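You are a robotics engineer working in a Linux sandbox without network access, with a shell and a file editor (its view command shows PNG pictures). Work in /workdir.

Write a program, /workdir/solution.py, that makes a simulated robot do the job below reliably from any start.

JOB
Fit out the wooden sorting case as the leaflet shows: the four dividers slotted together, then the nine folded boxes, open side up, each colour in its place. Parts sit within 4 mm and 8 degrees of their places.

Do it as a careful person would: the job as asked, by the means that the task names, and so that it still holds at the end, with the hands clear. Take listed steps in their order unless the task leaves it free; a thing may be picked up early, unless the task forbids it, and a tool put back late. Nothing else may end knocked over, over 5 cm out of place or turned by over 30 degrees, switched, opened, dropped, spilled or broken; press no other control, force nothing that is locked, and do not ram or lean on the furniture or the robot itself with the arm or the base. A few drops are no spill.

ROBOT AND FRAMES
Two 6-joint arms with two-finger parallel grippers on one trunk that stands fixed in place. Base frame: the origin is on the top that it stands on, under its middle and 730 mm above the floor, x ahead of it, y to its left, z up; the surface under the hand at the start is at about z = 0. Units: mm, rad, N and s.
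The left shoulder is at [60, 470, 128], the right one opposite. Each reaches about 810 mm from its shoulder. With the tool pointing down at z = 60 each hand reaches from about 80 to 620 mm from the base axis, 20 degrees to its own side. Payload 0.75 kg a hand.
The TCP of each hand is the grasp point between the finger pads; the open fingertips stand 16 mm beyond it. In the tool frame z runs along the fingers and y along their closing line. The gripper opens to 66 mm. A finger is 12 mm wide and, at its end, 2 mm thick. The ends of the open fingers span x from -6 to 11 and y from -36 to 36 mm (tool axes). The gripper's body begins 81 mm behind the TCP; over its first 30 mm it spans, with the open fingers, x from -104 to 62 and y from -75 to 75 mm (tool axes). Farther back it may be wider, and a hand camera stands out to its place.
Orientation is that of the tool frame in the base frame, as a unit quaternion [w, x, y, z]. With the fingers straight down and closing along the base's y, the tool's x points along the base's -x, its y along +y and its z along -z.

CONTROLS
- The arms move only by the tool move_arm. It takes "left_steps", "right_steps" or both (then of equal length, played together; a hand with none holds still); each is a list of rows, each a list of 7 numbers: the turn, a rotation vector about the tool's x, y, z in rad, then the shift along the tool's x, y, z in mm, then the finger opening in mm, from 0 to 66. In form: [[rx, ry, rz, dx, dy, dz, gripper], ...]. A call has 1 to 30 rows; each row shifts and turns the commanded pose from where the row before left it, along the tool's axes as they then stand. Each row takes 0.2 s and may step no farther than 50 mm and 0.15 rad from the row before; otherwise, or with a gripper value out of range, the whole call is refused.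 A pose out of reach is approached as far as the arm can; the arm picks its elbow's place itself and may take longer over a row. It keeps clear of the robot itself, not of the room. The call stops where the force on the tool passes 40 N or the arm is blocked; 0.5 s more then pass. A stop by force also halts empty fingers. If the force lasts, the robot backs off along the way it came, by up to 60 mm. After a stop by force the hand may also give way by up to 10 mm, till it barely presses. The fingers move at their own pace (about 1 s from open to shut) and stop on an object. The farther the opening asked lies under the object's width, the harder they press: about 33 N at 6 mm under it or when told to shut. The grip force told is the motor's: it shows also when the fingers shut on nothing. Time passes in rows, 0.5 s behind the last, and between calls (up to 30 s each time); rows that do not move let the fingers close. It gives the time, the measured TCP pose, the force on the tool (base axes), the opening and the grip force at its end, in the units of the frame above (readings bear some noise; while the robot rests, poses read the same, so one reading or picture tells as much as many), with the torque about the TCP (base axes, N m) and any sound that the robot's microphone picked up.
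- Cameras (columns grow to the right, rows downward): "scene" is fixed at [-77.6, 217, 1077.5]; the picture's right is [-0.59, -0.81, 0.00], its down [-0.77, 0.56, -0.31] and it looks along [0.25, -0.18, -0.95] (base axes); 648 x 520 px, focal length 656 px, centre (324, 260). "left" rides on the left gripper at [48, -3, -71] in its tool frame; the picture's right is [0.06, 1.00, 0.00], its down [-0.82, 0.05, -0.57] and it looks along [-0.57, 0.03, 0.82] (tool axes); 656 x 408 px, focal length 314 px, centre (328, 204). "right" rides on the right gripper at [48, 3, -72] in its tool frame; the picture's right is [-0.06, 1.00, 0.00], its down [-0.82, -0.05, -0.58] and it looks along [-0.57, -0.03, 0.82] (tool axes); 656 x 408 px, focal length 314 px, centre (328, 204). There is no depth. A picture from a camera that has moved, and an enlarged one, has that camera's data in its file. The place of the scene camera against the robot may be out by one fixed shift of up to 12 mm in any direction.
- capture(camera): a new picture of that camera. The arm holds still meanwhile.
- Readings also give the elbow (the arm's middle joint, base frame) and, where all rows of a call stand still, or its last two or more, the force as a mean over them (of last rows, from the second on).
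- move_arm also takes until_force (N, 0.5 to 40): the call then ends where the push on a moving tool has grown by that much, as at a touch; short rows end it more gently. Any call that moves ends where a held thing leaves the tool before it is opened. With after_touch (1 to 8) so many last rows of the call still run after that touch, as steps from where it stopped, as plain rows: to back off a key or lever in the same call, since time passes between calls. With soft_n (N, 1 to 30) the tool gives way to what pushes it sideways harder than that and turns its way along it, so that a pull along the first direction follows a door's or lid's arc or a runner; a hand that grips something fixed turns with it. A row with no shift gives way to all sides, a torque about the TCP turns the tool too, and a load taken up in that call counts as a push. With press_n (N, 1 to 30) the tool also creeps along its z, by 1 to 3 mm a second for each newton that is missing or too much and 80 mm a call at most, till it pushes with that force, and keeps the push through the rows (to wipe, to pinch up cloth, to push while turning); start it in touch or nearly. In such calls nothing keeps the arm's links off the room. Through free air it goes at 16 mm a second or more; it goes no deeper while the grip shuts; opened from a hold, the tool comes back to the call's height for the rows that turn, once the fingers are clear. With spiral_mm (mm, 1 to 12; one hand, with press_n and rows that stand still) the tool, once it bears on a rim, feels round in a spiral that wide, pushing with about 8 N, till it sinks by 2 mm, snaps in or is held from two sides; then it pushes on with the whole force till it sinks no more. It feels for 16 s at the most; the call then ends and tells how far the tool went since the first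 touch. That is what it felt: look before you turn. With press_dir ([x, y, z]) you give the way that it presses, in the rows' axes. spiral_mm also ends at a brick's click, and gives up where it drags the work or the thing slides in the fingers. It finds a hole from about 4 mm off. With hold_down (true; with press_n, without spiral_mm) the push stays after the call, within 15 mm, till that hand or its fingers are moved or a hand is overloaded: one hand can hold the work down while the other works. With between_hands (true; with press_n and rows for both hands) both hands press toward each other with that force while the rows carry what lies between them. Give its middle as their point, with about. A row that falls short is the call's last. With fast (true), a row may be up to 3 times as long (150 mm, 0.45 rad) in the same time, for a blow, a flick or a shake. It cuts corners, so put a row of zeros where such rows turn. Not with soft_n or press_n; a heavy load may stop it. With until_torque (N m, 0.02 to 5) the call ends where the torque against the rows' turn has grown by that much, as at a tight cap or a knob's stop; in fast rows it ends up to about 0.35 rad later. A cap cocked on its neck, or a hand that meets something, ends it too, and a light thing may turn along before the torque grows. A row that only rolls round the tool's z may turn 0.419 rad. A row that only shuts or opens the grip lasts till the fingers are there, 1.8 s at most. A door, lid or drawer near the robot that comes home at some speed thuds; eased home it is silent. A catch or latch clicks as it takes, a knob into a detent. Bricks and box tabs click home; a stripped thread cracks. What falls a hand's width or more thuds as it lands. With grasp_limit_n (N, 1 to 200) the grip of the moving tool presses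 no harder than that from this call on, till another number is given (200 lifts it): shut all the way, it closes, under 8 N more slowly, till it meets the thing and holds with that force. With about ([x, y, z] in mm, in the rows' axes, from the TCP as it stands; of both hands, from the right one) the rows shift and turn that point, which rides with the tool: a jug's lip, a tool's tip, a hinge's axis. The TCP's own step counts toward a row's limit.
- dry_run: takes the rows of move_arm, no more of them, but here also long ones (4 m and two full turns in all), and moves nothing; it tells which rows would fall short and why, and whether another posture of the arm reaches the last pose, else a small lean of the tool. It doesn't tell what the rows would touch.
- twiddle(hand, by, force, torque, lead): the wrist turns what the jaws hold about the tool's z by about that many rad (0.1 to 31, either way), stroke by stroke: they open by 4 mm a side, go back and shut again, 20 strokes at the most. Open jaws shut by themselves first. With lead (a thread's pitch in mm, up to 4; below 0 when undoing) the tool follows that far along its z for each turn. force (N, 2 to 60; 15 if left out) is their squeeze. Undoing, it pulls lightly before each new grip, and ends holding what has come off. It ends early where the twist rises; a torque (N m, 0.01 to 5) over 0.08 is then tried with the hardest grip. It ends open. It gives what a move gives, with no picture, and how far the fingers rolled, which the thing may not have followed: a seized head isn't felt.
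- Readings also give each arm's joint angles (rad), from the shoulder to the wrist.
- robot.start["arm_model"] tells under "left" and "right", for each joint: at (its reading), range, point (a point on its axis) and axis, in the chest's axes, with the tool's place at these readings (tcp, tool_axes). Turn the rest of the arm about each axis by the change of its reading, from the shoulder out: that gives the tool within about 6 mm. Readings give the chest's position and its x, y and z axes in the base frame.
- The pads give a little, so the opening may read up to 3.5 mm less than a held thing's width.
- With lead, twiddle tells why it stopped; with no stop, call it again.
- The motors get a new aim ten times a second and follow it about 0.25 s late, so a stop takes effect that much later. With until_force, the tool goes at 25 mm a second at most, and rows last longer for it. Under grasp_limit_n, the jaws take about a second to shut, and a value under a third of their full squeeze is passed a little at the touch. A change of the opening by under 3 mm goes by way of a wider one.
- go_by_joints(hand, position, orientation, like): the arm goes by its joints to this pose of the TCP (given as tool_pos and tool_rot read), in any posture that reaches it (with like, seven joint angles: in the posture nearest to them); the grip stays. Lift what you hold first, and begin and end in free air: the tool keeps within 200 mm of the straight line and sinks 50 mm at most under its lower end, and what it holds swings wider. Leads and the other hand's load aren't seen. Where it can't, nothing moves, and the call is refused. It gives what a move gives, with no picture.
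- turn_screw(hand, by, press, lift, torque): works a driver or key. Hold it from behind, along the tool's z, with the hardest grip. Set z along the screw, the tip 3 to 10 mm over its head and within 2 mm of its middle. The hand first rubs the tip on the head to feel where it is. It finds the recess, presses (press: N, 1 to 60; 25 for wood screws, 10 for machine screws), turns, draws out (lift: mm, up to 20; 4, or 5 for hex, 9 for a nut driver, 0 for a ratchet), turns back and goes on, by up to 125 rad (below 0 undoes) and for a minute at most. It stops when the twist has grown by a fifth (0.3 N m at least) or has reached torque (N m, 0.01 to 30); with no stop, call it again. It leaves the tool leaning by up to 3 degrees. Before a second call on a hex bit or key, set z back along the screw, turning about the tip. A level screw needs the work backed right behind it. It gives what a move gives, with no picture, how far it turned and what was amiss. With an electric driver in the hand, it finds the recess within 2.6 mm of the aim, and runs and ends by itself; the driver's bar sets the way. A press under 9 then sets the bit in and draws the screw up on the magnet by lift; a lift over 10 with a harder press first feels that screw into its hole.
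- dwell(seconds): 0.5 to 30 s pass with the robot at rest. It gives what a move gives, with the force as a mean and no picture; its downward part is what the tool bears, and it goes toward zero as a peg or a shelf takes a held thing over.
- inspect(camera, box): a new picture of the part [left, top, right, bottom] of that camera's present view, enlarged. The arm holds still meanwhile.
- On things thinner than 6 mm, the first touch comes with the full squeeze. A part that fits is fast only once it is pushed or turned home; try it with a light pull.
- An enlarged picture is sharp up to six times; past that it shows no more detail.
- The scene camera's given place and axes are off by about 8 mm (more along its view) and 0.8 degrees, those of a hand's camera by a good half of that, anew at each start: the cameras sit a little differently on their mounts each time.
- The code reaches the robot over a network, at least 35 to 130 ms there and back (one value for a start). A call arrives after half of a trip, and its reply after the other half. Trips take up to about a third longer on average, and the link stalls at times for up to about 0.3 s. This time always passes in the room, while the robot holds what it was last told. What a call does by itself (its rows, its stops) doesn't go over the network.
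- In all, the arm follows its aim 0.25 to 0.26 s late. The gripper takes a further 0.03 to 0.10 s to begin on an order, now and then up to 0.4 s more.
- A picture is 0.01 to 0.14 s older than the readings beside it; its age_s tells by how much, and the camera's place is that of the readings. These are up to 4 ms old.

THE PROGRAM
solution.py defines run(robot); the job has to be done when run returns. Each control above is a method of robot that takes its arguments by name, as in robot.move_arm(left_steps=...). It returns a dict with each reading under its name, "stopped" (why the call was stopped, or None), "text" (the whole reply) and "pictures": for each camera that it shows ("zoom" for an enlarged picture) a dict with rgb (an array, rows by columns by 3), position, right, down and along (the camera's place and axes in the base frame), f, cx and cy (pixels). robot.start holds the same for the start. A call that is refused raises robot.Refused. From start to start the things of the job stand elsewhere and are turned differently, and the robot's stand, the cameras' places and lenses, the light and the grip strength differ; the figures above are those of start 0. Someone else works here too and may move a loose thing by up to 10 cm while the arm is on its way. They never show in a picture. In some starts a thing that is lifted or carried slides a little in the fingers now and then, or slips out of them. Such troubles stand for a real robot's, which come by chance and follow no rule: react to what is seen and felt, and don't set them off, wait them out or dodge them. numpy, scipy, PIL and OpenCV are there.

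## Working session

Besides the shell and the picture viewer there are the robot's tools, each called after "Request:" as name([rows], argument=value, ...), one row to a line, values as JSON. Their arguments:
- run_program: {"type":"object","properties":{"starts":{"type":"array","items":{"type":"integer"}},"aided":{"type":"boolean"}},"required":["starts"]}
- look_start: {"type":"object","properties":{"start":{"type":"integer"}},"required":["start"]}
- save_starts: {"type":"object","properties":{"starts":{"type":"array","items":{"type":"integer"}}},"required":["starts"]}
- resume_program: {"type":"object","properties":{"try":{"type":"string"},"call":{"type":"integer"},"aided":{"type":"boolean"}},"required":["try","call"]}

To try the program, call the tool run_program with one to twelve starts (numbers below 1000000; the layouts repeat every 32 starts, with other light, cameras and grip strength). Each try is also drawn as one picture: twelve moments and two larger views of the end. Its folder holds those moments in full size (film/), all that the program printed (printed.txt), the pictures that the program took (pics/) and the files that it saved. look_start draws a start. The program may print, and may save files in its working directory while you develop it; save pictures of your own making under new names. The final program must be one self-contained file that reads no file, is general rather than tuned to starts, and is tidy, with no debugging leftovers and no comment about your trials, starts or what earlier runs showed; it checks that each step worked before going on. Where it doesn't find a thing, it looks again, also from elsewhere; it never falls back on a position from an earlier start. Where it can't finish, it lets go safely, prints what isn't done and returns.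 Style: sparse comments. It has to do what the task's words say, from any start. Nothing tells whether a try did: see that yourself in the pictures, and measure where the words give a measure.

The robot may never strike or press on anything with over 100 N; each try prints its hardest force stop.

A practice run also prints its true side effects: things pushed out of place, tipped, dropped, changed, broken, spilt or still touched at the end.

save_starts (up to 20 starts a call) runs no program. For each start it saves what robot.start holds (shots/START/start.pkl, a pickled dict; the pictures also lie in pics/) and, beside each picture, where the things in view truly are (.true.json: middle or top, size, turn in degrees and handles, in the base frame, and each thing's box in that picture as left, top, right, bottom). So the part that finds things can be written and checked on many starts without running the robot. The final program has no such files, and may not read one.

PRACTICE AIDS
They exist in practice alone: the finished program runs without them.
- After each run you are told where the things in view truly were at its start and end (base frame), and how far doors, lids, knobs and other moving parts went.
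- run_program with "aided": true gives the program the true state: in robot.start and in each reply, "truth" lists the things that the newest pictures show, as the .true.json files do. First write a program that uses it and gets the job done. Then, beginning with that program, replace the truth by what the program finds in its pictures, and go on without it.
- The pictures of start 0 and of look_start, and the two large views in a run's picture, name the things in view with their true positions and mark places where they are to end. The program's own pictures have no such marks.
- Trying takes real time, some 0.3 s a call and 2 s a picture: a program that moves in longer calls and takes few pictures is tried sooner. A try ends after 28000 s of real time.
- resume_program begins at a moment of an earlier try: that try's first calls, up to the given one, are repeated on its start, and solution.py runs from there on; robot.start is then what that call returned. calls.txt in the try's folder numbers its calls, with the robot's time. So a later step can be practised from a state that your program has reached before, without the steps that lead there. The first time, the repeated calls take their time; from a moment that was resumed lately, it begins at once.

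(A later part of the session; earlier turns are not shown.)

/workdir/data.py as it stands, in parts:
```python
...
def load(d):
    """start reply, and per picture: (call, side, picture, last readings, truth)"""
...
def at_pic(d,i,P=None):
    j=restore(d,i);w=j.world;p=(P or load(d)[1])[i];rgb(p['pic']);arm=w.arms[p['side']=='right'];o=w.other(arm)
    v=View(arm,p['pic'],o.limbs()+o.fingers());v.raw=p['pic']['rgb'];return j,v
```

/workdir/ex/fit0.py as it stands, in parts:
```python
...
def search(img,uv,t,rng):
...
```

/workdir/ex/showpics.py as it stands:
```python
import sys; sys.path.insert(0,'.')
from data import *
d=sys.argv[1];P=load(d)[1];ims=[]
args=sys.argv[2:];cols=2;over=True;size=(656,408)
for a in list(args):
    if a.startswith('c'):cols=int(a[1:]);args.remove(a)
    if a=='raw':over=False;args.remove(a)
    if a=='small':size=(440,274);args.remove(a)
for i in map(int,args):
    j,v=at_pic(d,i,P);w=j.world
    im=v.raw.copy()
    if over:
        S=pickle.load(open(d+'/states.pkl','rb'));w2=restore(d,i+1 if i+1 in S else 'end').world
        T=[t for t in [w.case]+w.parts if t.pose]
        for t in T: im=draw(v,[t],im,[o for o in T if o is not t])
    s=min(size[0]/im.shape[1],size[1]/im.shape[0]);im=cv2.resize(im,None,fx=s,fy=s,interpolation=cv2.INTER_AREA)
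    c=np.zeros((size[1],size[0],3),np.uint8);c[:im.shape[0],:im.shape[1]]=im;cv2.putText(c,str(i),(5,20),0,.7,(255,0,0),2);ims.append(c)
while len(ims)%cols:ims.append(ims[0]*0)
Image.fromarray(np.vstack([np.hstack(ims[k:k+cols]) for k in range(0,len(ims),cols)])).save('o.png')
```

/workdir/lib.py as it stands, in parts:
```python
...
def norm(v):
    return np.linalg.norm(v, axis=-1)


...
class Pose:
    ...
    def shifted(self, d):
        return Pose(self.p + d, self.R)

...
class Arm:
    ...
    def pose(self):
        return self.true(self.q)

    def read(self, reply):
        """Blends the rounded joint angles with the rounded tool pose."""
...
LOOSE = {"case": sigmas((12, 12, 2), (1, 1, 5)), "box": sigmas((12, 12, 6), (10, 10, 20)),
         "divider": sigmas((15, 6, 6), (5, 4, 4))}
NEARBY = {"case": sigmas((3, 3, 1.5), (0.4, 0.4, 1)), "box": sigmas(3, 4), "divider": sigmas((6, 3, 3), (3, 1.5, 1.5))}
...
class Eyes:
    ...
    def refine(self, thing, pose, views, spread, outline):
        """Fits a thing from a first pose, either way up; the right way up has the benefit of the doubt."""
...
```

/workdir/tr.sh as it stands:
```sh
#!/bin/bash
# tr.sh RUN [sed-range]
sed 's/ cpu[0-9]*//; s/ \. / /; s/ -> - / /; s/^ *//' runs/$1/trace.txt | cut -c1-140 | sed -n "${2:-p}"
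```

View /workdir/o.png

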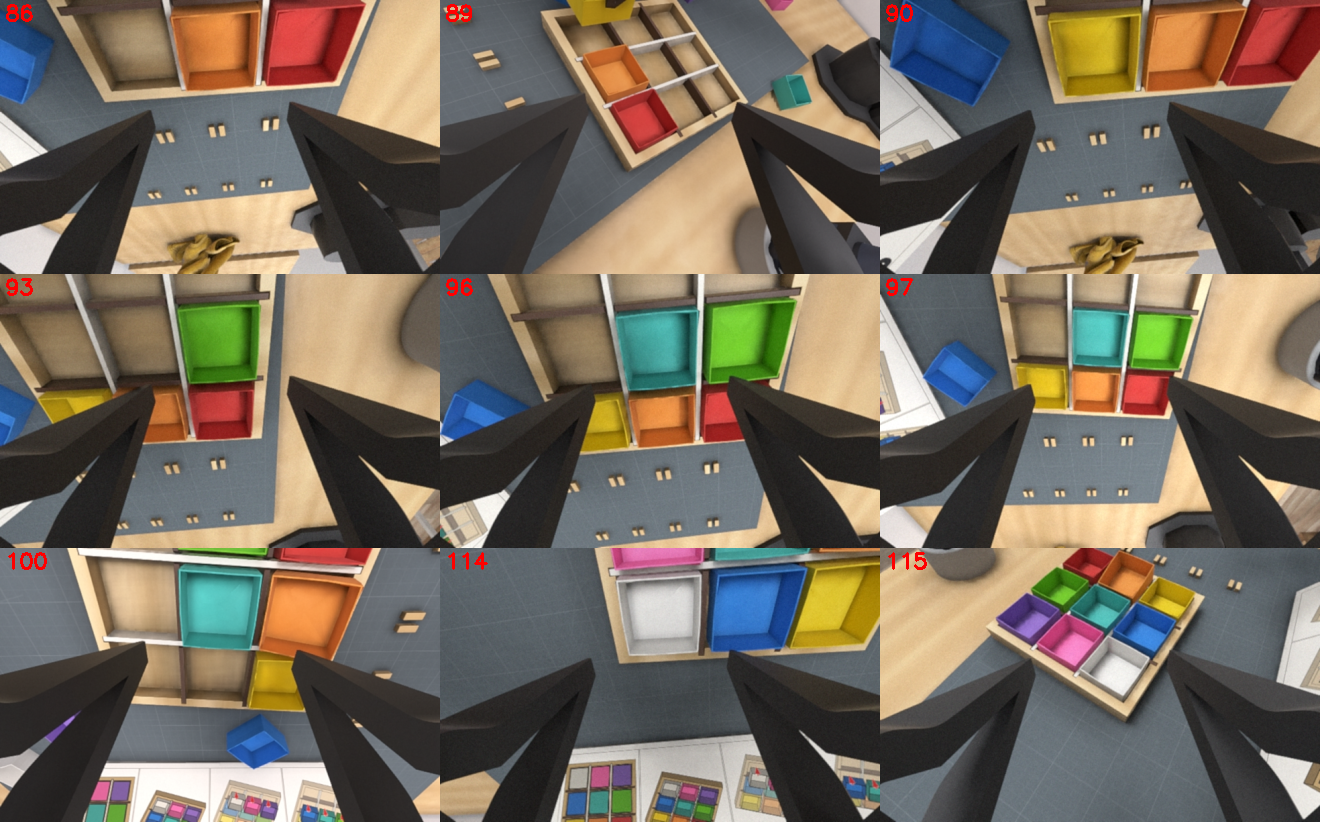

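```bash
cd /workdir && ./tr.sh 016_start5 '15,188p' | grep -v "route\|watch_slot"
```

```text
74.8 c44 p17 > fit dark divider
74.8 c44 p17 > pick dark divider .
74.8 c44 p17 > locate dark divider left
95.2 c46 p18 track dark divider -> True (353.3 241.8 7.6 y71.9 t1)
97.5 c48 p19 track dark divider -> True (350.4 239.8 16.9 y71.7 t1)
104.7 c52 p19 settle left (351.4 242.9 54.4 y-108.3 t179) 1.3 [ 1.3 -1.6  1.9]
106.5 c53 p19 slide left (351.4 242.9 30.4 y-108.3 t179) [-0.   0.4  1. ]
108.3 c54 p19 shut left dark divider 4.0 w3.5 (3.8 -0.0 14.5 y180.0 t180)
110.7 c55 p19 slide left (351.4 243.5 95.4 y-108.4 t179) 10 [-0.3  0.9 -0.7]
110.7 c55 p19 > slot_in left (0.0 30.7 14.0 y0.0 t0)
116.7 c58 p20 track case -> True (271.0 -10.4 9.5 y-3.9 t0)
116.7 c59 p21 check_hold left -> True (1.6 1.1 13.9 y179.7 t179) in case (0.4 30.1 68.3 y0.4 t1)
120.4 c61 p21 settle left (274.3 19.1 64.4 y175.8 t179) 1.5 4 96 [-0.6  0.9  0.3]
125.0 c64 p23 check_hold left -> True (1.4 0.9 14.4 y179.9 t179) in case (-0.4 31.3 40.9 y-0.4 t0)
133.9 c69 p23 settle left (274.2 19.3 56.8 y176.0 t179) 0.4 10 96 [-0.3  0.1 -0.9]
133.9 c70 p24 check_hold left -> True (1.3 0.5 14.2 y179.9 t179) in case (-0.2 30.2 32.3 y0.1 t0)
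139.3 c73 p24 settle left (274.2 19.7 56.6 y176.1 t179) 0.4 10 96 [ 0.2 -0.1  0.5]
139.3 c74 p25 check_hold left -> True (1.3 0.7 14.3 y179.8 t179) in case (0.3 30.8 33.3 y0.0 t0)
141.1 c76 p26 measure_drop left dark divider (273.1 20.2 23.4 y-3.9 t0) -> [[-0.3 -0.1  0. ] [-0.3  0.2  0.1]] 
141.1 c76 p26 is_home dark divider -> True (0.0 30.7 14.0 y-0.0 t0)
144.6 c78 p26 slide left (274.4 20.1 122.0 y176.0 t179) 10 [-0.3 -0.5 -1.6]
144.6 c78 p26 > fit dark divider
144.6 c78 p26 > pick dark divider .
144.6 c78 p26 > locate dark divider left
148.2 c81 p27 track dark divider -> True (190.5 273.7 14.0 y33.9 t0)
152.5 c83 p28 track dark divider -> True (191.0 273.6 13.5 y34.0 t0)
156.2 c85 p28 settle left (188.2 271.7 51.0 y34.0 t180) 1.3 [-0.2  0.1 -0.2]
157.8 c86 p28 slide left (188.2 271.7 27.0 y34.0 t180) [ 0.  -0.4 -0.1]
159.6 c87 p28 shut left dark divider 4.0 w3.5 (3.6 -0.0 13.4 y-0.0 t180)
162.0 c88 p28 slide left (188.2 271.5 90.7 y33.8 t180) 10 [0.  0.6 0.2]
162.0 c88 p28 > slot_in left (0.0 -30.7 14.0 y0.0 t0)
170.7 c92 p29 track case -> True (271.2 -9.8 9.2 y-3.8 t0)
170.7 c93 p30 check_hold left -> True (3.0 -6.0 11.7 y2.2 t179) in case (-2.3 -22.7 72.5 y-2.2 t1)
174.7 c95 p30 settle left (266.1 -46.4 61.7 y-1.6 t179) 1.5 4 96 [ 0.8 -0.2 -0.4]
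179.2 c98 p32 check_hold left -> True (2.7 -1.2 10.0 y-0.1 t180) in case (0.7 -35.5 42.3 y2.3 t1)
198.7 c108 p32 settle left (266.3 -41.6 51.9 y-3.9 t180) 0.4 10 96 [ 0.6  0.8 -0.3]
198.7 c109 p33 check_hold left -> True (2.7 -1.6 10.0 y-0.1 t180) in case (0.6 -29.4 32.7 y0.1 t0)
218.4 c119 p33 settle left (266.3 -42.0 51.9 y-3.9 t180) 0.4 10 96 [ 1.2 -0.3  0.1]
218.4 c120 p34 check_hold left -> True (2.7 -1.7 9.9 y-0.1 t180) in case (1.2 -30.8 33.1 y0.0 t0)
230.4 c126 p34 settle left (266.3 -42.0 51.9 y-4.0 t180) 0.4 10 96 [-0.3 -0.3 -0.5]
230.4 c127 p35 check_hold left -> True (2.7 -1.7 9.9 y-0.1 t180) in case (-0.2 -30.9 32.5 y-0.2 t0)
250.3 c137 p35 settle left (266.2 -42.0 51.9 y-4.0 t180) 0.4 10 96 [ 0.3 -2.   1.8]
250.3 c138 p36 check_hold left -> True (2.8 -1.6 9.9 y-0.2 t180) in case (0.4 -32.5 34.8 y0.2 t0)
270.1 c148 p36 settle left (266.2 -42.0 51.9 y-4.0 t180) 0.4 10 96 [-0.  -1.4  0.4]
270.1 c149 p37 check_hold left -> True (2.7 -1.6 10.0 y-0.2 t180) in case (0.1 -31.9 33.4 y-0.0 t0)
271.9 c151 p38 measure_drop left dark divider (269.1 -40.5 23.0 y-3.8 t0) -> [[ 0.  -0.8 15.5] [ 0.  -1.1 15.5]] 
271.9 c151 p38 is_home dark divider -> False (0.0 -31.6 29.5 y-0.1 t0)
273.6 c152 p38 shut left dark divider 4.0 w3.5 (2.9 -0.0 13.7 y-0.0 t180)
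275.9 c153 p38 slide left (266.0 -43.8 117.3 y-4.0 t180) 10 [-0.8  0.8  0.6]
275.9 c153 p38 > slot_in left (0.0 -30.7 14.0 y0.0 t0)
280.9 c156 p39 track case -> True (271.3 -10.5 9.0 y-3.8 t0)
280.9 c157 p40 check_hold left -> True (2.9 -1.8 13.3 y-0.5 t180) in case (-2.3 -27.6 65.6 y0.4 t1)
282.9 c158 p40 settle left (266.1 -42.6 63.3 y-4.4 t180) 1.5 4 96 [-1.2  0.8 -1.1]
287.4 c161 p42 check_hold left -> True (2.8 -0.9 14.0 y-0.1 t180) in case (-1.3 -30.8 39.2 y-0.5 t1)
307.0 c171 p42 settle left (266.4 -41.9 56.0 y-3.9 t180) 0.4 10 96 [ 0.9  0.7 -0.4]
307.0 c172 p43 check_hold left -> True (2.8 -1.1 14.0 y-0.1 t180) in case (1.0 -29.8 32.6 y-0.1 t0)
326.8 c182 p43 settle left (266.3 -42.0 56.0 y-3.9 t180) 0.4 10 96 [-1.7 -0.3 -0.7]
326.8 c183 p44 check_hold left -> True (2.8 -1.2 14.0 y-0.1 t180) in case (-1.6 -30.9 32.3 y0.0 t0)
346.5 c193 p44 settle left (266.3 -42.2 56.0 y-3.9 t180) 0.4 10 96 [-0.7 -0.7  0.4]
346.5 c194 p45 check_hold left -> True (2.9 -1.1 14.0 y-0.1 t180) in case (-0.6 -31.5 33.4 y-0.1 t0)
366.6 c204 p45 settle left (266.3 -42.0 56.0 y-3.9 t180) 0.4 10 96 [-0.1  0.5  1.8]
366.6 c205 p46 check_hold left -> True (2.7 -0.4 14.0 y-0.2 t180) in case (-0.1 -30.8 34.8 y0.0 t0)
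368.5 c207 p47 measure_drop left dark divider (269.2 -41.1 23.0 y-3.8 t0) -> [[ 0.2  0.4  0.1] [ 0.2 -0.2  0. ]] 
368.5 c207 p47 is_home dark divider -> True (-0.0 -30.7 14.0 y-0.0 t0)
372.4 c209 p47 slide left (266.2 -41.2 122.5 y-4.0 t180) 10 [-0.8 -0.3 -0.1]
372.4 c209 p47 > fit white divider
372.4 c209 p47 > pick white divider .
372.4 c209 p47 > locate white divider left
376.6 c212 p48 track white divider -> True (458.6 299.1 16.5 y77.4 t9)
379.1 c214 p49 track white divider -> True (459.5 302.5 24.8 y76.0 t0)
384.9 c217 p49 settle left (458.7 299.3 62.3 y76.0 t180) 1.3 [0.5 0.2 0.5]
386.6 c218 p49 slide left (458.7 299.3 38.3 y76.0 t180) [ 0.6  0.  -0.4]
388.5 c219 p49 shut left white divider 4.0 w3.2 (3.3 -0.0 13.1 y0.0 t180)
390.9 c220 p49 slide left (458.5 298.3 102.3 y75.8 t180) 10 [-0.3  0.1 -0.7]
390.9 c220 p49 > slot_in left (-30.7 0.0 14.0 y90.0 t0)
399.7 c223 p50 track case -> False (271.3 -10.5 9.0 y-3.8 t0)
399.7 c223 p50 > locate case right
406.3 c225 p51 track case -> False (271.3 -10.5 9.0 y-3.8 t0)
406.3 c225 p51 find case -> False (271.3 -10.5 9.0 y-3.8 t0)
407.8 c227 p52 track case -> True (270.9 -10.8 8.9 y-3.8 t0)
407.8 c228 p53 check_hold left -> False (3.3 -0.0 13.1 y0.0 t180) in case (-32.7 -0.2 69.7 y89.9 t0)
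407.8 c228 p53 ! slot_in the white divider does not show in the left hand
407.8 c228 p53 > recover white divider
410.4 c229 p53 slide left (237.9 -12.1 156.6 y86.1 t180) 10 [ 0.6 -0.4 -2.2]
410.4 c229 p53 > slot_in left (-30.7 0.0 14.0 y90.0 t0)
417.7 c232 p54 track case -> False (270.9 -10.8 8.9 y-3.8 t0)
417.7 c232 p54 > locate case right
423.8 c234 p55 track case -> True (270.7 -10.4 9.1 y-3.8 t0)
423.8 c235 p56 check_hold left -> False (3.3 -0.0 13.1 y0.0 t180) in case (-32.7 0.5 72.3 y90.0 t0)
423.8 c235 p56 ! slot_in the white divider does not show in the left hand
423.8 c235 p56 > recover white divider
426.6 c236 p56 slide left (238.0 -10.9 159.5 y86.1 t180) 10 [ 0.7 -1.5  5.1]
426.6 c236 p56 > set_down left (100.0 -60.0 8.0 y90.0 t0)
430.6 c238 p56 settle left (100.0 -63.3 41.1 y90.0 t180) 2.0 [ 0.8 -0.5  1.6]
432.1 c239 p56 slide left (100.0 -63.3 20.6 y90.0 t180) [ 0.9 -2.8  6.9]
436.3 c241 p56 slide left (101.2 -65.9 92.4 y90.1 t180) 10 [-0.4 -0.1 -1.3]
436.3 c241 p56 > pick white divider .
436.3 c241 p56 > locate white divider right
442.7 c244 p57 track white divider -> False (100.9 -62.8 14.4 y90.0 t1)
442.7 c244 p57 find white divider -> True (97.6 -61.0 0.8 y88.9 t2)
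446.9 c246 p58 track white divider -> True (100.8 -61.3 7.4 y90.1 t0)
454.2 c250 p58 settle right (100.8 -70.9 44.9 y-89.9 t180) 1.3 [-0.8 -0.   2.1]
456.0 c251 p58 slide right (100.8 -70.9 20.9 y-89.9 t180) [-0.4  1.2  0.3]
457.4 c252 p58 shut right white divider 4.0 w3.5 (-8.4 -0.0 13.8 y180.0 t180)
459.8 c253 p58 slide right (100.8 -70.1 85.2 y-89.7 t180) 10 [ 1.5  1.4 -1. ]
459.8 c253 p58 > slot_in right (-30.7 0.0 14.0 y90.0 t0)
467.3 c257 p59 track case -> True (270.2 -10.6 7.8 y-3.9 t0)
467.3 c258 p60 check_hold right -> True (-9.3 1.7 13.5 y179.7 t180) in case (-29.1 -0.6 70.1 y90.6 t1)
472.9 c261 p60 settle right (240.6 -17.9 62.4 y-94.2 t180) 1.5 4 96 [0.3 0.3 0.4]
478.7 c264 p62 check_hold right -> True (-7.9 1.0 13.5 y180.0 t180) in case (-29.8 -1.1 41.4 y89.7 t0)
486.0 c268 p62 settle right (240.1 -16.5 54.4 y-93.9 t180) 0.4 10 96 [ 0.2 -0.2 -0.3]
486.0 c269 p63 check_hold right -> True (-8.4 0.3 12.9 y-179.9 t180) in case (-29.9 0.3 33.3 y90.1 t0)
504.2 c279 p63 settle right (239.4 -16.9 53.8 y-93.8 t180) 0.4 10 96 [-1.3  0.3  1. ]
504.2 c280 p64 check_hold right -> True (-8.3 0.3 12.9 y-179.9 t180) in case (-32.0 -0.0 34.1 y90.1 t0)
520.2 c289 p64 settle right (239.4 -16.8 53.8 y-93.8 t180) 0.4 10 96 [-0.2 -0.1 -0.1]
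520.2 c290 p65 check_hold right -> True (-8.5 0.1 12.8 y-179.9 t180) in case (-30.7 -0.0 33.1 y90.1 t0)
522.0 c292 p66 measure_drop right white divider (239.6 -8.5 21.9 y86.1 t0) -> [[ 0.4 -0.5  0. ] [ 0.4 -0.4  0.1]] 
522.0 c292 p66 is_home white divider -> True (-30.7 0.0 14.0 y90.0 t0)
525.5 c294 p66 slide right (239.4 -16.9 118.7 y-93.8 t179) 10 [ 0.3 -1.3 -0.6]
525.5 c294 p66 > fit white divider
525.5 c294 p66 > pick white divider .
525.5 c294 p66 > locate white divider left
527.6 c296 p67 track white divider -> True (289.4 216.8 15.7 y90.6 t0)
530.9 c298 p68 track white divider -> True (289.0 216.4 16.2 y90.5 t0)
534.5 c300 p68 settle left (289.0 219.8 53.7 y-89.5 t180) 1.3 [-0.1  0.9 -0.3]
536.2 c301 p68 slide left (289.0 219.8 29.7 y-89.5 t180) [ 0.8 -0.9  0. ]
538.1 c302 p68 shut left white divider 4.0 w3.5 (2.5 0.0 13.5 y180.0 t180)
540.5 c303 p68 slide left (288.5 218.6 93.8 y-89.4 t180) 10 [-0.3  0.4  0.4]
540.5 c303 p68 > slot_in left (30.7 -0.0 14.0 y90.0 t0)
551.1 c308 p69 track case -> True (276.2 -9.0 7.1 y-3.9 t1)
551.1 c309 p70 check_hold left -> True (1.1 -3.4 14.2 y178.8 t179) in case (28.0 1.1 69.2 y91.2 t0)
553.0 c310 p70 settle left (303.3 -9.9 62.4 y-95.1 t180) 1.5 4 96 [-0.1 -0.2 -1.3]
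558.4 c313 p72 ! slot_in the case has moved
558.4 c313 p72 > recover white divider
560.8 c314 p72 slide left (303.0 -10.0 126.1 y-95.1 t180) 10 [ 0.1  0.5 -4. ]
560.8 c314 p72 > slot_in left (30.7 -0.0 14.0 y90.0 t0)
562.6 c317 p73 track case -> True (270.7 -10.1 8.6 y-3.9 t0)
562.6 c318 p74 check_hold left -> True (-0.0 1.4 14.7 y-179.9 t180) in case (31.2 1.9 68.3 y88.6 t0)
564.5 c319 p74 settle left (302.6 -12.2 64.3 y-93.8 t180) 1.5 4 96 [ 0.7 -0.9  1.5]
569.9 c322 p76 check_hold left -> True (1.3 1.7 14.1 y180.0 t180) in case (31.2 -2.1 43.1 y90.1 t0)
589.5 c332 p76 settle left (303.0 -11.0 55.7 y-93.9 t180) 0.4 10 96 [ 1.1 -0.5  0.4]
589.5 c333 p77 check_hold left -> True (1.7 0.4 12.4 y179.8 t180) in case (33.2 -0.8 35.1 y90.2 t0)
609.0 c343 p77 settle left (301.7 -10.6 54.0 y-94.1 t180) 0.4 10 96 [-0.5 -1.3  0.3]
609.0 c344 p78 check_hold left -> True (1.5 0.4 12.4 y179.7 t180) in case (30.2 -1.2 33.4 y90.1 t0)
626.8 c353 p78 settle left (301.7 -10.7 54.0 y-94.2 t180) 0.4 10 96 [ 0.3 -0.2 -0.3]
626.8 c354 p79 check_hold left -> True (1.7 0.3 12.3 y179.7 t180) in case (31.1 -0.3 32.7 y90.0 t0)
629.0 c356 p80 measure_drop left white divider (301.2 -12.2 22.6 y86.1 t0) -> [[-0.   0.1  0. ] [-0.   0.4 -0.1]] 
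629.0 c356 p80 is_home white divider -> True (30.7 0.0 14.0 y90.0 t0)
632.9 c358 p80 slide left (301.0 -11.1 119.0 y-94.2 t180) 10 [-0.6  1.  -4.9]
632.9 c358 p80 > fit red box
```

```bash
cd /workdir && python ex/showpics.py runs/016_start5 c2 48 49 50 51 53 69 88 115
```

```text
(no output)
```

View /workdir/o.png

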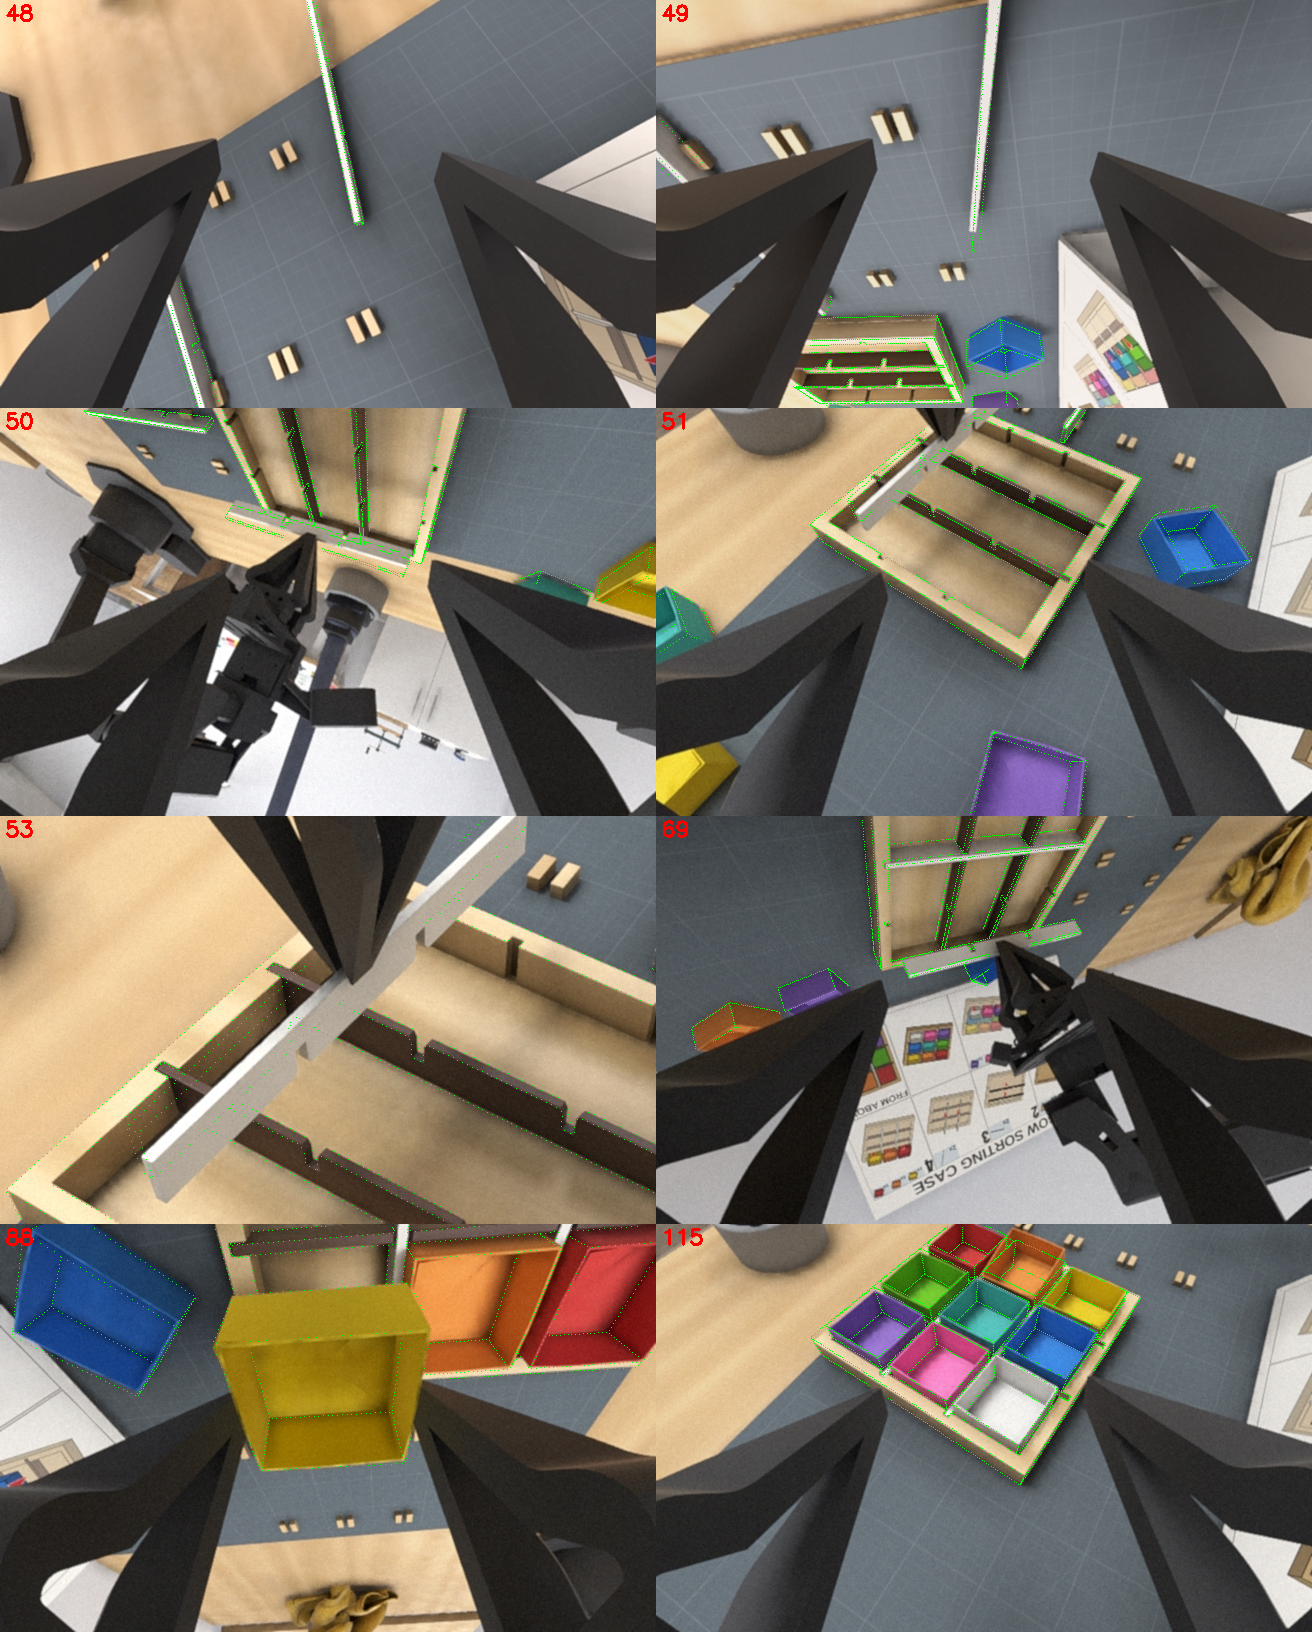

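```bash
cd /workdir && cat > ex/casestat.py <<'E'
import sys,re; sys.path.insert(0,'.')
from data import *
for d in sys.argv[1:]:
    d='runs/'+d;P=load(d)[1];L=open(d+'/trace.txt').read().split('\n')
    for l in L:
        m=re.search(r' p(\d+) cpu\d+ track case . -> (\w+)',l)
        if not m:continue
        i=int(m[1]);j,v=at_pic(d,i,P);w=j.world;e=j.eyes;c=w.case
        ms=[e.refine(c,c.pose,[v],NEARBY['case'],()),e.refine(c,c.pose,[v],LOOSE['case'],(9,5,3))]
        wrong=[e.refine(c,c.pose.shifted(np.array(s)),[v],NEARBY['case'],()) for s in ((14,0,0),(0,14,0),(-25,20,0),(61,0,0),(0,-61,0))]
        wrong=[x for x in wrong if x and norm(x.pose.p-c.pose.p)>6]
        f=lambda x:x and '%.2f n%d f%.2f d%.1f'%(x.support,x.count,x.fill,norm(x.pose.p-c.pose.p))
        print(i,m[2][0],len(w.seats),'held' if v.arm.held else '    ',f(ms[0]),'|',f(ms[1]),'| wrong',f(max(wrong,key=lambda x:x.support,default=None)))
E
python ex/casestat.py 016_start5 016_start3
```

```text
20 T 0      0.89 n205 f1.00 d0.6 | 0.89 n205 f1.00 d0.6 | wrong 0.62 n176 f1.00 d13.2
29 T 1      0.76 n206 f0.81 d0.7 | 0.52 n225 f0.80 d5.0 | wrong 0.51 n215 f0.41 d12.0
39 T 1      0.81 n218 f1.00 d0.7 | 0.60 n220 f1.00 d3.4 | wrong 0.63 n186 f0.67 d61.5
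50 F 2      0.60 n206 f0.96 d0.6 | 0.55 n203 f0.96 d13.2 | wrong 0.58 n234 f0.95 d8.8
51 F 2      0.69 n342 f1.00 d1.1 | 0.69 n340 f1.00 d1.2 | wrong 0.51 n299 f0.69 d14.5
52 T 2      0.81 n314 f1.00 d0.6 | 0.81 n314 f1.00 d0.6 | wrong 0.52 n279 f0.66 d13.4
54 F 2      0.53 n238 f0.98 d0.7 | 0.51 n225 f1.00 d13.8 | wrong 0.58 n234 f0.98 d8.5
55 T 2      0.91 n276 f1.00 d0.5 | 0.91 n276 f1.00 d0.5 | wrong 0.62 n234 f0.67 d12.8
59 T 2      0.92 n202 f1.00 d1.5 | 0.70 n204 f1.00 d3.7 | wrong 0.58 n224 f0.78 d12.3
69 T 3      0.80 n171 f1.00 d2.5 | 0.83 n167 f1.00 d6.3 | wrong 0.75 n177 f0.90 d16.0
73 T 3      0.48 n275 f0.97 d1.2 | 0.81 n289 f1.00 d5.8 | wrong 0.50 n258 f0.64 d13.7
82 T 4 held 0.94 n270 f1.00 d0.7 | 0.94 n268 f1.00 d0.8 | wrong 0.64 n284 f0.76 d12.7
83 T 4      0.95 n375 f1.00 d0.5 | 0.95 n375 f1.00 d0.6 | wrong 0.58 n422 f0.64 d13.6
85 T 5 held 0.86 n269 f1.00 d1.1 | 0.86 n269 f1.00 d1.2 | wrong 0.54 n224 f0.33 d12.5
86 T 5      0.90 n287 f0.67 d0.3 | 0.90 n286 f0.57 d0.3 | wrong 0.48 n79 f0.39 d61.1
88 F 6 held None | None | wrong 0.48 n99 f0.50 d61.1
89 T 6      0.85 n421 f1.00 d1.7 | 0.85 n422 f1.00 d1.8 | wrong 0.66 n395 f0.83 d13.0
90 T 6      0.86 n233 f0.55 d1.7 | 0.87 n234 f0.55 d1.7 | wrong 0.57 n79 f0.04 d59.8
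92 T 7 held 0.72 n334 f1.00 d0.8 | 0.72 n334 f1.00 d0.9 | wrong 0.55 n177 f0.48 d61.2
93 T 7      0.82 n514 f1.00 d0.5 | 0.82 n514 f1.00 d0.5 | wrong 0.54 n535 f1.00 d12.1
95 T 8 held 0.81 n333 f1.00 d0.7 | 0.82 n330 f1.00 d0.7 | wrong 0.52 n239 f0.25 d60.8
96 F 8      0.84 n474 f0.50 d0.4 | 0.85 n473 f0.50 d0.4 | wrong 0.49 n534 f1.00 d13.1
99 T 8 held 0.93 n249 f1.00 d1.3 | 0.93 n249 f1.00 d1.4 | wrong 0.55 n267 f1.00 d14.3
100 T 8      0.88 n489 f0.71 d0.2 | 0.88 n490 f0.71 d0.2 | wrong 0.45 n400 f1.00 d13.7
102 F 9 held 0.94 n57 f0.50 d1.1 | 0.89 n80 f0.50 d1.1 | wrong 0.66 n86 f1.00 d12.7
103 T 9      0.75 n458 f1.00 d1.4 | 0.75 n460 f1.00 d1.6 | wrong 0.47 n432 f1.00 d13.8
104 T 9      0.94 n279 f1.00 d1.3 | 0.90 n324 f1.00 d2.0 | wrong 0.64 n327 f1.00 d12.9
106 T 10 held 0.58 n475 f1.00 d0.5 | 0.89 n470 f1.00 d1.6 | wrong 0.59 n309 f0.91 d14.8
107 T 10      0.90 n604 f1.00 d0.4 | 0.89 n616 f1.00 d0.4 | wrong 0.60 n439 f0.84 d13.2
109 T 11 held 0.89 n430 f0.80 d0.5 | 0.86 n445 f0.80 d0.6 | wrong 0.61 n310 f0.66 d13.9
110 T 11      0.94 n570 f0.73 d0.5 | 0.94 n571 f0.74 d0.5 | wrong 0.62 n585 f0.43 d12.7
112 F 12 held 0.92 n158 f0.31 d0.7 | 0.92 n158 f0.29 d0.7 | wrong 0.75 n177 f0.56 d14.7
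113 T 12      0.84 n232 f0.96 d1.5 | 0.86 n217 f0.94 d1.9 | wrong 0.50 n264 f0.52 d13.9
114 T 12      0.87 n240 f0.76 d2.0 | 0.89 n239 f0.75 d3.3 | wrong 0.61 n256 f0.60 d13.9
115 F 13      0.70 n313 f1.00 d1.8 | 0.70 n310 f1.00 d2.0 | wrong 0.50 n286 f0.51 d16.2
116 T 13      0.81 n351 f0.94 d0.5 | 0.83 n344 f0.94 d0.6 | wrong 0.57 n319 f0.60 d11.9
17 T 0      0.91 n238 f1.00 d1.0 | 0.74 n243 f1.00 d3.4 | wrong 0.67 n208 f1.00 d12.0
26 T 1      0.84 n201 f0.82 d1.0 | 0.60 n219 f0.83 d4.8 | wrong 0.46 n217 f0.41 d11.7
34 T 2      0.72 n238 f1.00 d5.0 | 0.72 n240 f1.00 d5.6 | wrong 0.62 n231 f0.97 d10.0
39 T 2      0.60 n271 f1.00 d2.6 | 0.90 n269 f0.99 d4.2 | wrong 0.56 n261 f0.82 d14.8
49 T 3      0.66 n232 f1.00 d1.4 | 0.78 n235 f1.00 d2.3 | wrong 0.60 n213 f1.00 d12.1
57 T 4 held 0.89 n523 f1.00 d2.4 | 0.89 n529 f1.00 d2.4 | wrong 0.57 n583 f0.64 d14.0
58 T 4      0.92 n689 f1.00 d0.9 | 0.93 n683 f1.00 d0.9 | wrong 0.52 n791 f0.68 d13.4
60 T 5 held 0.88 n261 f0.50 d0.7 | 0.88 n261 f0.50 d0.7 | wrong 0.66 n188 f1.00 d62.0
61 T 5      0.89 n407 f1.00 d1.0 | 0.90 n417 f1.00 d1.1 | wrong 0.54 n266 f0.33 d61.6
63 F 6 held 0.91 n75 f0.00 d1.9 | 0.90 n76 f0.00 d2.1 | wrong 0.44 n44 f0.00 d61.3
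64 T 6      0.90 n469 f1.00 d2.2 | 0.90 n468 f1.00 d2.2 | wrong 0.45 n248 f0.39 d62.5
65 T 6      0.91 n145 f0.52 d1.7 | 0.91 n145 f0.51 d1.9 | wrong 0.48 n28 f0.00 d62.0
67 T 7 held 0.90 n441 f0.83 d0.8 | 0.90 n440 f0.83 d0.8 | wrong 0.48 n490 f0.91 d13.7
68 T 7      0.87 n660 f1.00 d0.9 | 0.88 n660 f1.00 d0.9 | wrong 0.47 n671 f0.86 d14.8
70 T 8 held 0.81 n295 f0.60 d1.2 | 0.82 n300 f0.56 d1.5 | wrong 0.55 n106 f0.00 d60.2
71 T 8      0.84 n408 f0.90 d1.0 | 0.84 n403 f0.91 d1.0 | wrong 0.47 n452 f1.00 d12.6
73 F 9 held 0.77 n227 f0.00 d1.0 | 0.77 n186 f0.09 d1.5 | wrong 0.58 n231 f0.00 d12.9
74 T 9      0.90 n431 f1.00 d1.2 | 0.89 n437 f1.00 d1.3 | wrong 0.55 n379 f0.50 d16.2
75 T 9      0.86 n274 f1.00 d0.7 | 0.86 n246 f1.00 d1.1 | wrong 0.57 n205 f0.34 d60.5
77 T 10 held 0.91 n271 f1.00 d1.0 | 0.91 n269 f1.00 d1.1 | wrong 0.56 n246 f1.00 d13.7
78 T 10      0.91 n419 f1.00 d0.8 | 0.91 n419 f1.00 d0.9 | wrong 0.41 n423 f0.88 d15.5
80 F 11 held None | None | wrong 0.41 n97 f0.00 d12.5
81 T 11      0.87 n292 f0.92 d1.1 | 0.88 n285 f0.92 d1.2 | wrong 0.54 n304 f0.62 d12.8
82 T 11      0.92 n238 f1.00 d0.4 | 0.91 n272 f0.86 d0.6 | wrong 0.49 n317 f0.67 d11.9
84 T 12 held 0.68 n244 f1.00 d1.0 | 0.86 n260 f1.00 d2.1 | wrong 0.58 n304 f0.33 d13.8
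85 T 12      0.92 n294 f1.00 d1.2 | 0.92 n213 f1.00 d1.4 | wrong 0.49 n328 f0.51 d14.4
93 F 12 held 0.18 n225 f0.33 d1.1 | 0.54 n247 f1.00 d12.6 | wrong 0.27 n252 f0.00 d13.7
94 F 12      0.27 n296 f0.38 d1.8 | 0.45 n282 f0.36 d1.8 | wrong 0.27 n313 f0.42 d31.8
95 F 12      0.30 n333 f0.23 d1.1 | 0.44 n369 f0.28 d2.8 | wrong 0.28 n183 f0.01 d62.7
96 F 12      0.33 n231 f0.33 d3.7 | 0.53 n321 f0.71 d14.3 | wrong 0.31 n216 f0.25 d61.7
100 F 12 held None | None | wrong 0.33 n263 f0.00 d60.6
101 F 12      0.28 n341 f0.42 d1.0 | 0.43 n265 f0.36 d1.9 | wrong 0.25 n454 f0.25 d60.0
102 T 12      0.30 n271 f0.22 d3.2 | 0.77 n385 f0.85 d14.7 | wrong 0.27 n383 f0.21 d59.8
103 F 12 held None | None | wrong 0.43 n176 f0.00 d60.1
104 T 12      0.86 n292 f1.00 d2.3 | 0.81 n310 f0.92 d3.0 | wrong 0.54 n317 f0.61 d12.8
105 T 12      0.85 n281 f0.67 d0.9 | 0.84 n279 f0.68 d0.9 | wrong 0.50 n297 f0.24 d15.2
106 T 13      0.84 n270 f1.00 d1.0 | 0.84 n279 f1.00 d1.0 | wrong 0.47 n276 f0.50 d13.5
```

```bash
cd /workdir && ./tr.sh 016_start3 '/> fit white box/,/> inspect/p' | grep -v "route\|find case"; python ex/showpics.py runs/016_start3 small c3 83 84 85 86 87 88 89 90 91 92 93 94
```

```text
537.6 c303 p82 > fit white box
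537.6 c303 p82 > pick white box .
542.0 c305 p83 track white box -> True (326.2 -300.3 23.9 y15.6 t1)
543.9 c306 p83 settle right (324.3 -297.1 68.9 y-74.4 t179) 1.3 [-0.5  1.1  1.7]
545.6 c307 p83 slide right (324.8 -297.0 44.9 y-74.4 t179) [-0.5  0.7  0.3]
547.4 c308 p83 shut right white box 53.0 w52.2 (4.2 -0.0 21.4 y-90.0 t180)
549.8 c309 p83 slide right (323.0 -298.2 107.6 y-74.5 t179) 10 [-0.4 -1.2 -0.4]
549.8 c309 p83 > drop_in right (61.3 -61.3 19.5 y0.0 t0)
551.7 c311 p84 check_hold right -> True (1.9 -0.2 20.2 y-89.9 t180) in case (61.1 -58.7 76.1 y0.1 t0)
551.7 c311 p84 track case -> True (242.7 -27.4 9.2 y-5.2 t1)
555.4 c313 p84 settle right (298.4 -92.4 79.8 y-95.1 t179) 0.9 6 [-0.1  0.5  0.2]
557.2 c314 p84 slide right (298.4 -92.4 50.3 y-95.1 t179) [0.3 0.4 0.7]
560.5 c316 p84 slide right (299.1 -92.7 114.3 y-95.0 t179) 10 [-0.8 -1.1 -0.5]
561.5 c318 p85 track case -> True (242.9 -28.4 8.6 y-5.2 t0)
561.5 c318 p85 track white box -> True (295.9 -98.3 38.1 y-5.4 t3)
561.5 c318 p85 is_home white box -> False (59.1 -64.8 29.7 y-0.2 t3)
561.5 c318 p85 ! drop_in the white box is not seen to sit in its cell
561.5 c318 p85 > recover white box
561.5 c318 p85 > locate white box
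562.6 c320 p86 track white box -> True (294.1 -102.7 49.0 y-4.7 t9)
562.6 c320 p86 is_home white box -> False (57.6 -69.4 40.7 y0.5 t9)
562.6 c320 p86 > pick white box .
564.1 c322 p87 track white box -> True (295.2 -97.4 37.4 y-4.7 t163)
571.0 c324 p88 track white box -> True (295.9 -95.2 32.4 y-7.2 t6)
574.9 c326 p89 track white box -> True (296.1 -98.3 39.1 y-4.8 t3)
579.6 c328 p89 settle right (298.5 -94.7 83.9 y-94.7 t177) 1.3 [-1.  -0.5 -1.1]
581.1 c329 p89 slide right (297.4 -94.6 60.0 y-94.7 t177) [0.8 0.5 1.2]
585.7 c330 p89 ! shut the white box is not in the fingers
585.7 c330 p89 ! pick the white box is not in the fingers
585.7 c330 p89 > recover white box
589.3 c332 p89 slide right (302.8 -97.1 122.5 y-95.4 t177) 10 [-0.7  0.2 -0.6]
589.3 c332 p89 > locate white box
591.8 c335 p90 track white box -> True (291.9 -95.7 25.4 y-8.7 t172)
591.8 c335 p90 is_home white box -> False (54.9 -62.5 17.1 y-3.5 t172)
591.8 c335 p90 > pick white box .
591.8 c335 p90 ! pick no hand can get at the white box
591.8 c335 p90 > recover white box
591.8 c335 p90 > locate white box
596.3 c337 p91 track white box -> True (292.6 -95.7 26.7 y-9.4 t8)
596.3 c337 p91 is_home white box -> False (55.6 -62.5 18.3 y-4.2 t8)
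596.3 c337 p91 > pick white box .
600.5 c339 p92 track white box -> True (292.6 -96.6 27.7 y-9.0 t4)
602.4 c340 p92 settle right (288.8 -99.1 72.6 y-9.0 t176) 1.3 [-0.  -0.3  0.9]
604.2 c341 p92 slide right (289.0 -97.5 48.6 y-9.0 t176) [1.8 0.9 6.7]
606.0 c342 p92 shut right white box 53.0 w52.2 (1.7 0.0 27.6 y0.0 t180)
608.3 c343 p92 slide right (290.2 -101.4 119.7 y-9.0 t175) 10 [-0.8  0.  -0.2]
608.3 c343 p92 > drop_in right (61.3 -61.3 19.5 y-90.0 t0)
611.5 c345 p93 check_hold right -> True (-14.0 0.1 27.1 y0.1 t177) in case (60.5 -45.6 75.4 y-90.0 t3)
611.5 c345 p93 track case -> False (242.9 -28.4 8.6 y-5.2 t0)
611.5 c345 p93 > locate case left
612.5 c347 p94 track case -> False (242.9 -28.4 8.6 y-5.2 t0)
614.1 c349 p95 track case -> False (242.9 -28.4 8.6 y-5.2 t0)
617.3 c351 p96 track case -> False (242.9 -28.4 8.6 y-5.2 t0)
634.1 c358 p99 ! locate the case is not to be seen
634.1 c358 p99 ! drop_in the case is not to be seen
634.1 c358 p99 > recover white box
634.1 c358 p99 > drop_in right (61.3 -61.3 19.5 y90.0 t0)
640.8 c360 p100 check_hold right -> True (-13.4 0.3 26.6 y-0.6 t175) in case (60.7 -60.5 78.1 y90.8 t2)
640.8 c360 p100 track case -> False (242.9 -28.4 8.6 y-5.2 t0)
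640.8 c360 p100 > locate case left
644.3 c362 p101 track case -> False (242.9 -28.4 8.6 y-5.2 t0)
645.7 c364 p102 track case -> True (228.8 -24.3 9.3 y-9.0 t0)
645.7 c364 p102 > drop_in right (61.3 -61.3 19.5 y90.0 t0)
646.6 c366 p103 check_hold right -> True (-13.9 0.2 27.3 y-0.3 t175) in case (61.9 -61.7 74.2 y89.7 t0)
646.6 c366 p103 track case -> False (228.8 -24.3 9.3 y-9.0 t0)
646.6 c366 p103 > locate case left
648.2 c368 p104 track case -> True (228.3 -26.6 8.9 y-8.6 t0)
650.1 c369 p104 settle right (284.2 -82.6 87.2 y81.2 t175) 0.9 6 [-0.7  0.1 -1.3]
651.9 c370 p104 slide right (284.2 -82.6 57.7 y81.2 t175) [-0.2  1.2  1.4]
655.2 c372 p104 slide right (290.2 -83.4 123.1 y81.2 t175) 10 [-0.2  0.9 -0.5]
656.2 c374 p105 track case -> True (228.3 -25.8 9.0 y-8.7 t0)
656.2 c374 p105 track white box -> True (280.6 -93.6 31.2 y81.5 t3)
656.2 c374 p105 is_home white box -> True (62.1 -59.3 19.5 y90.0 t0)
656.2 c374 p105 > inspect
```

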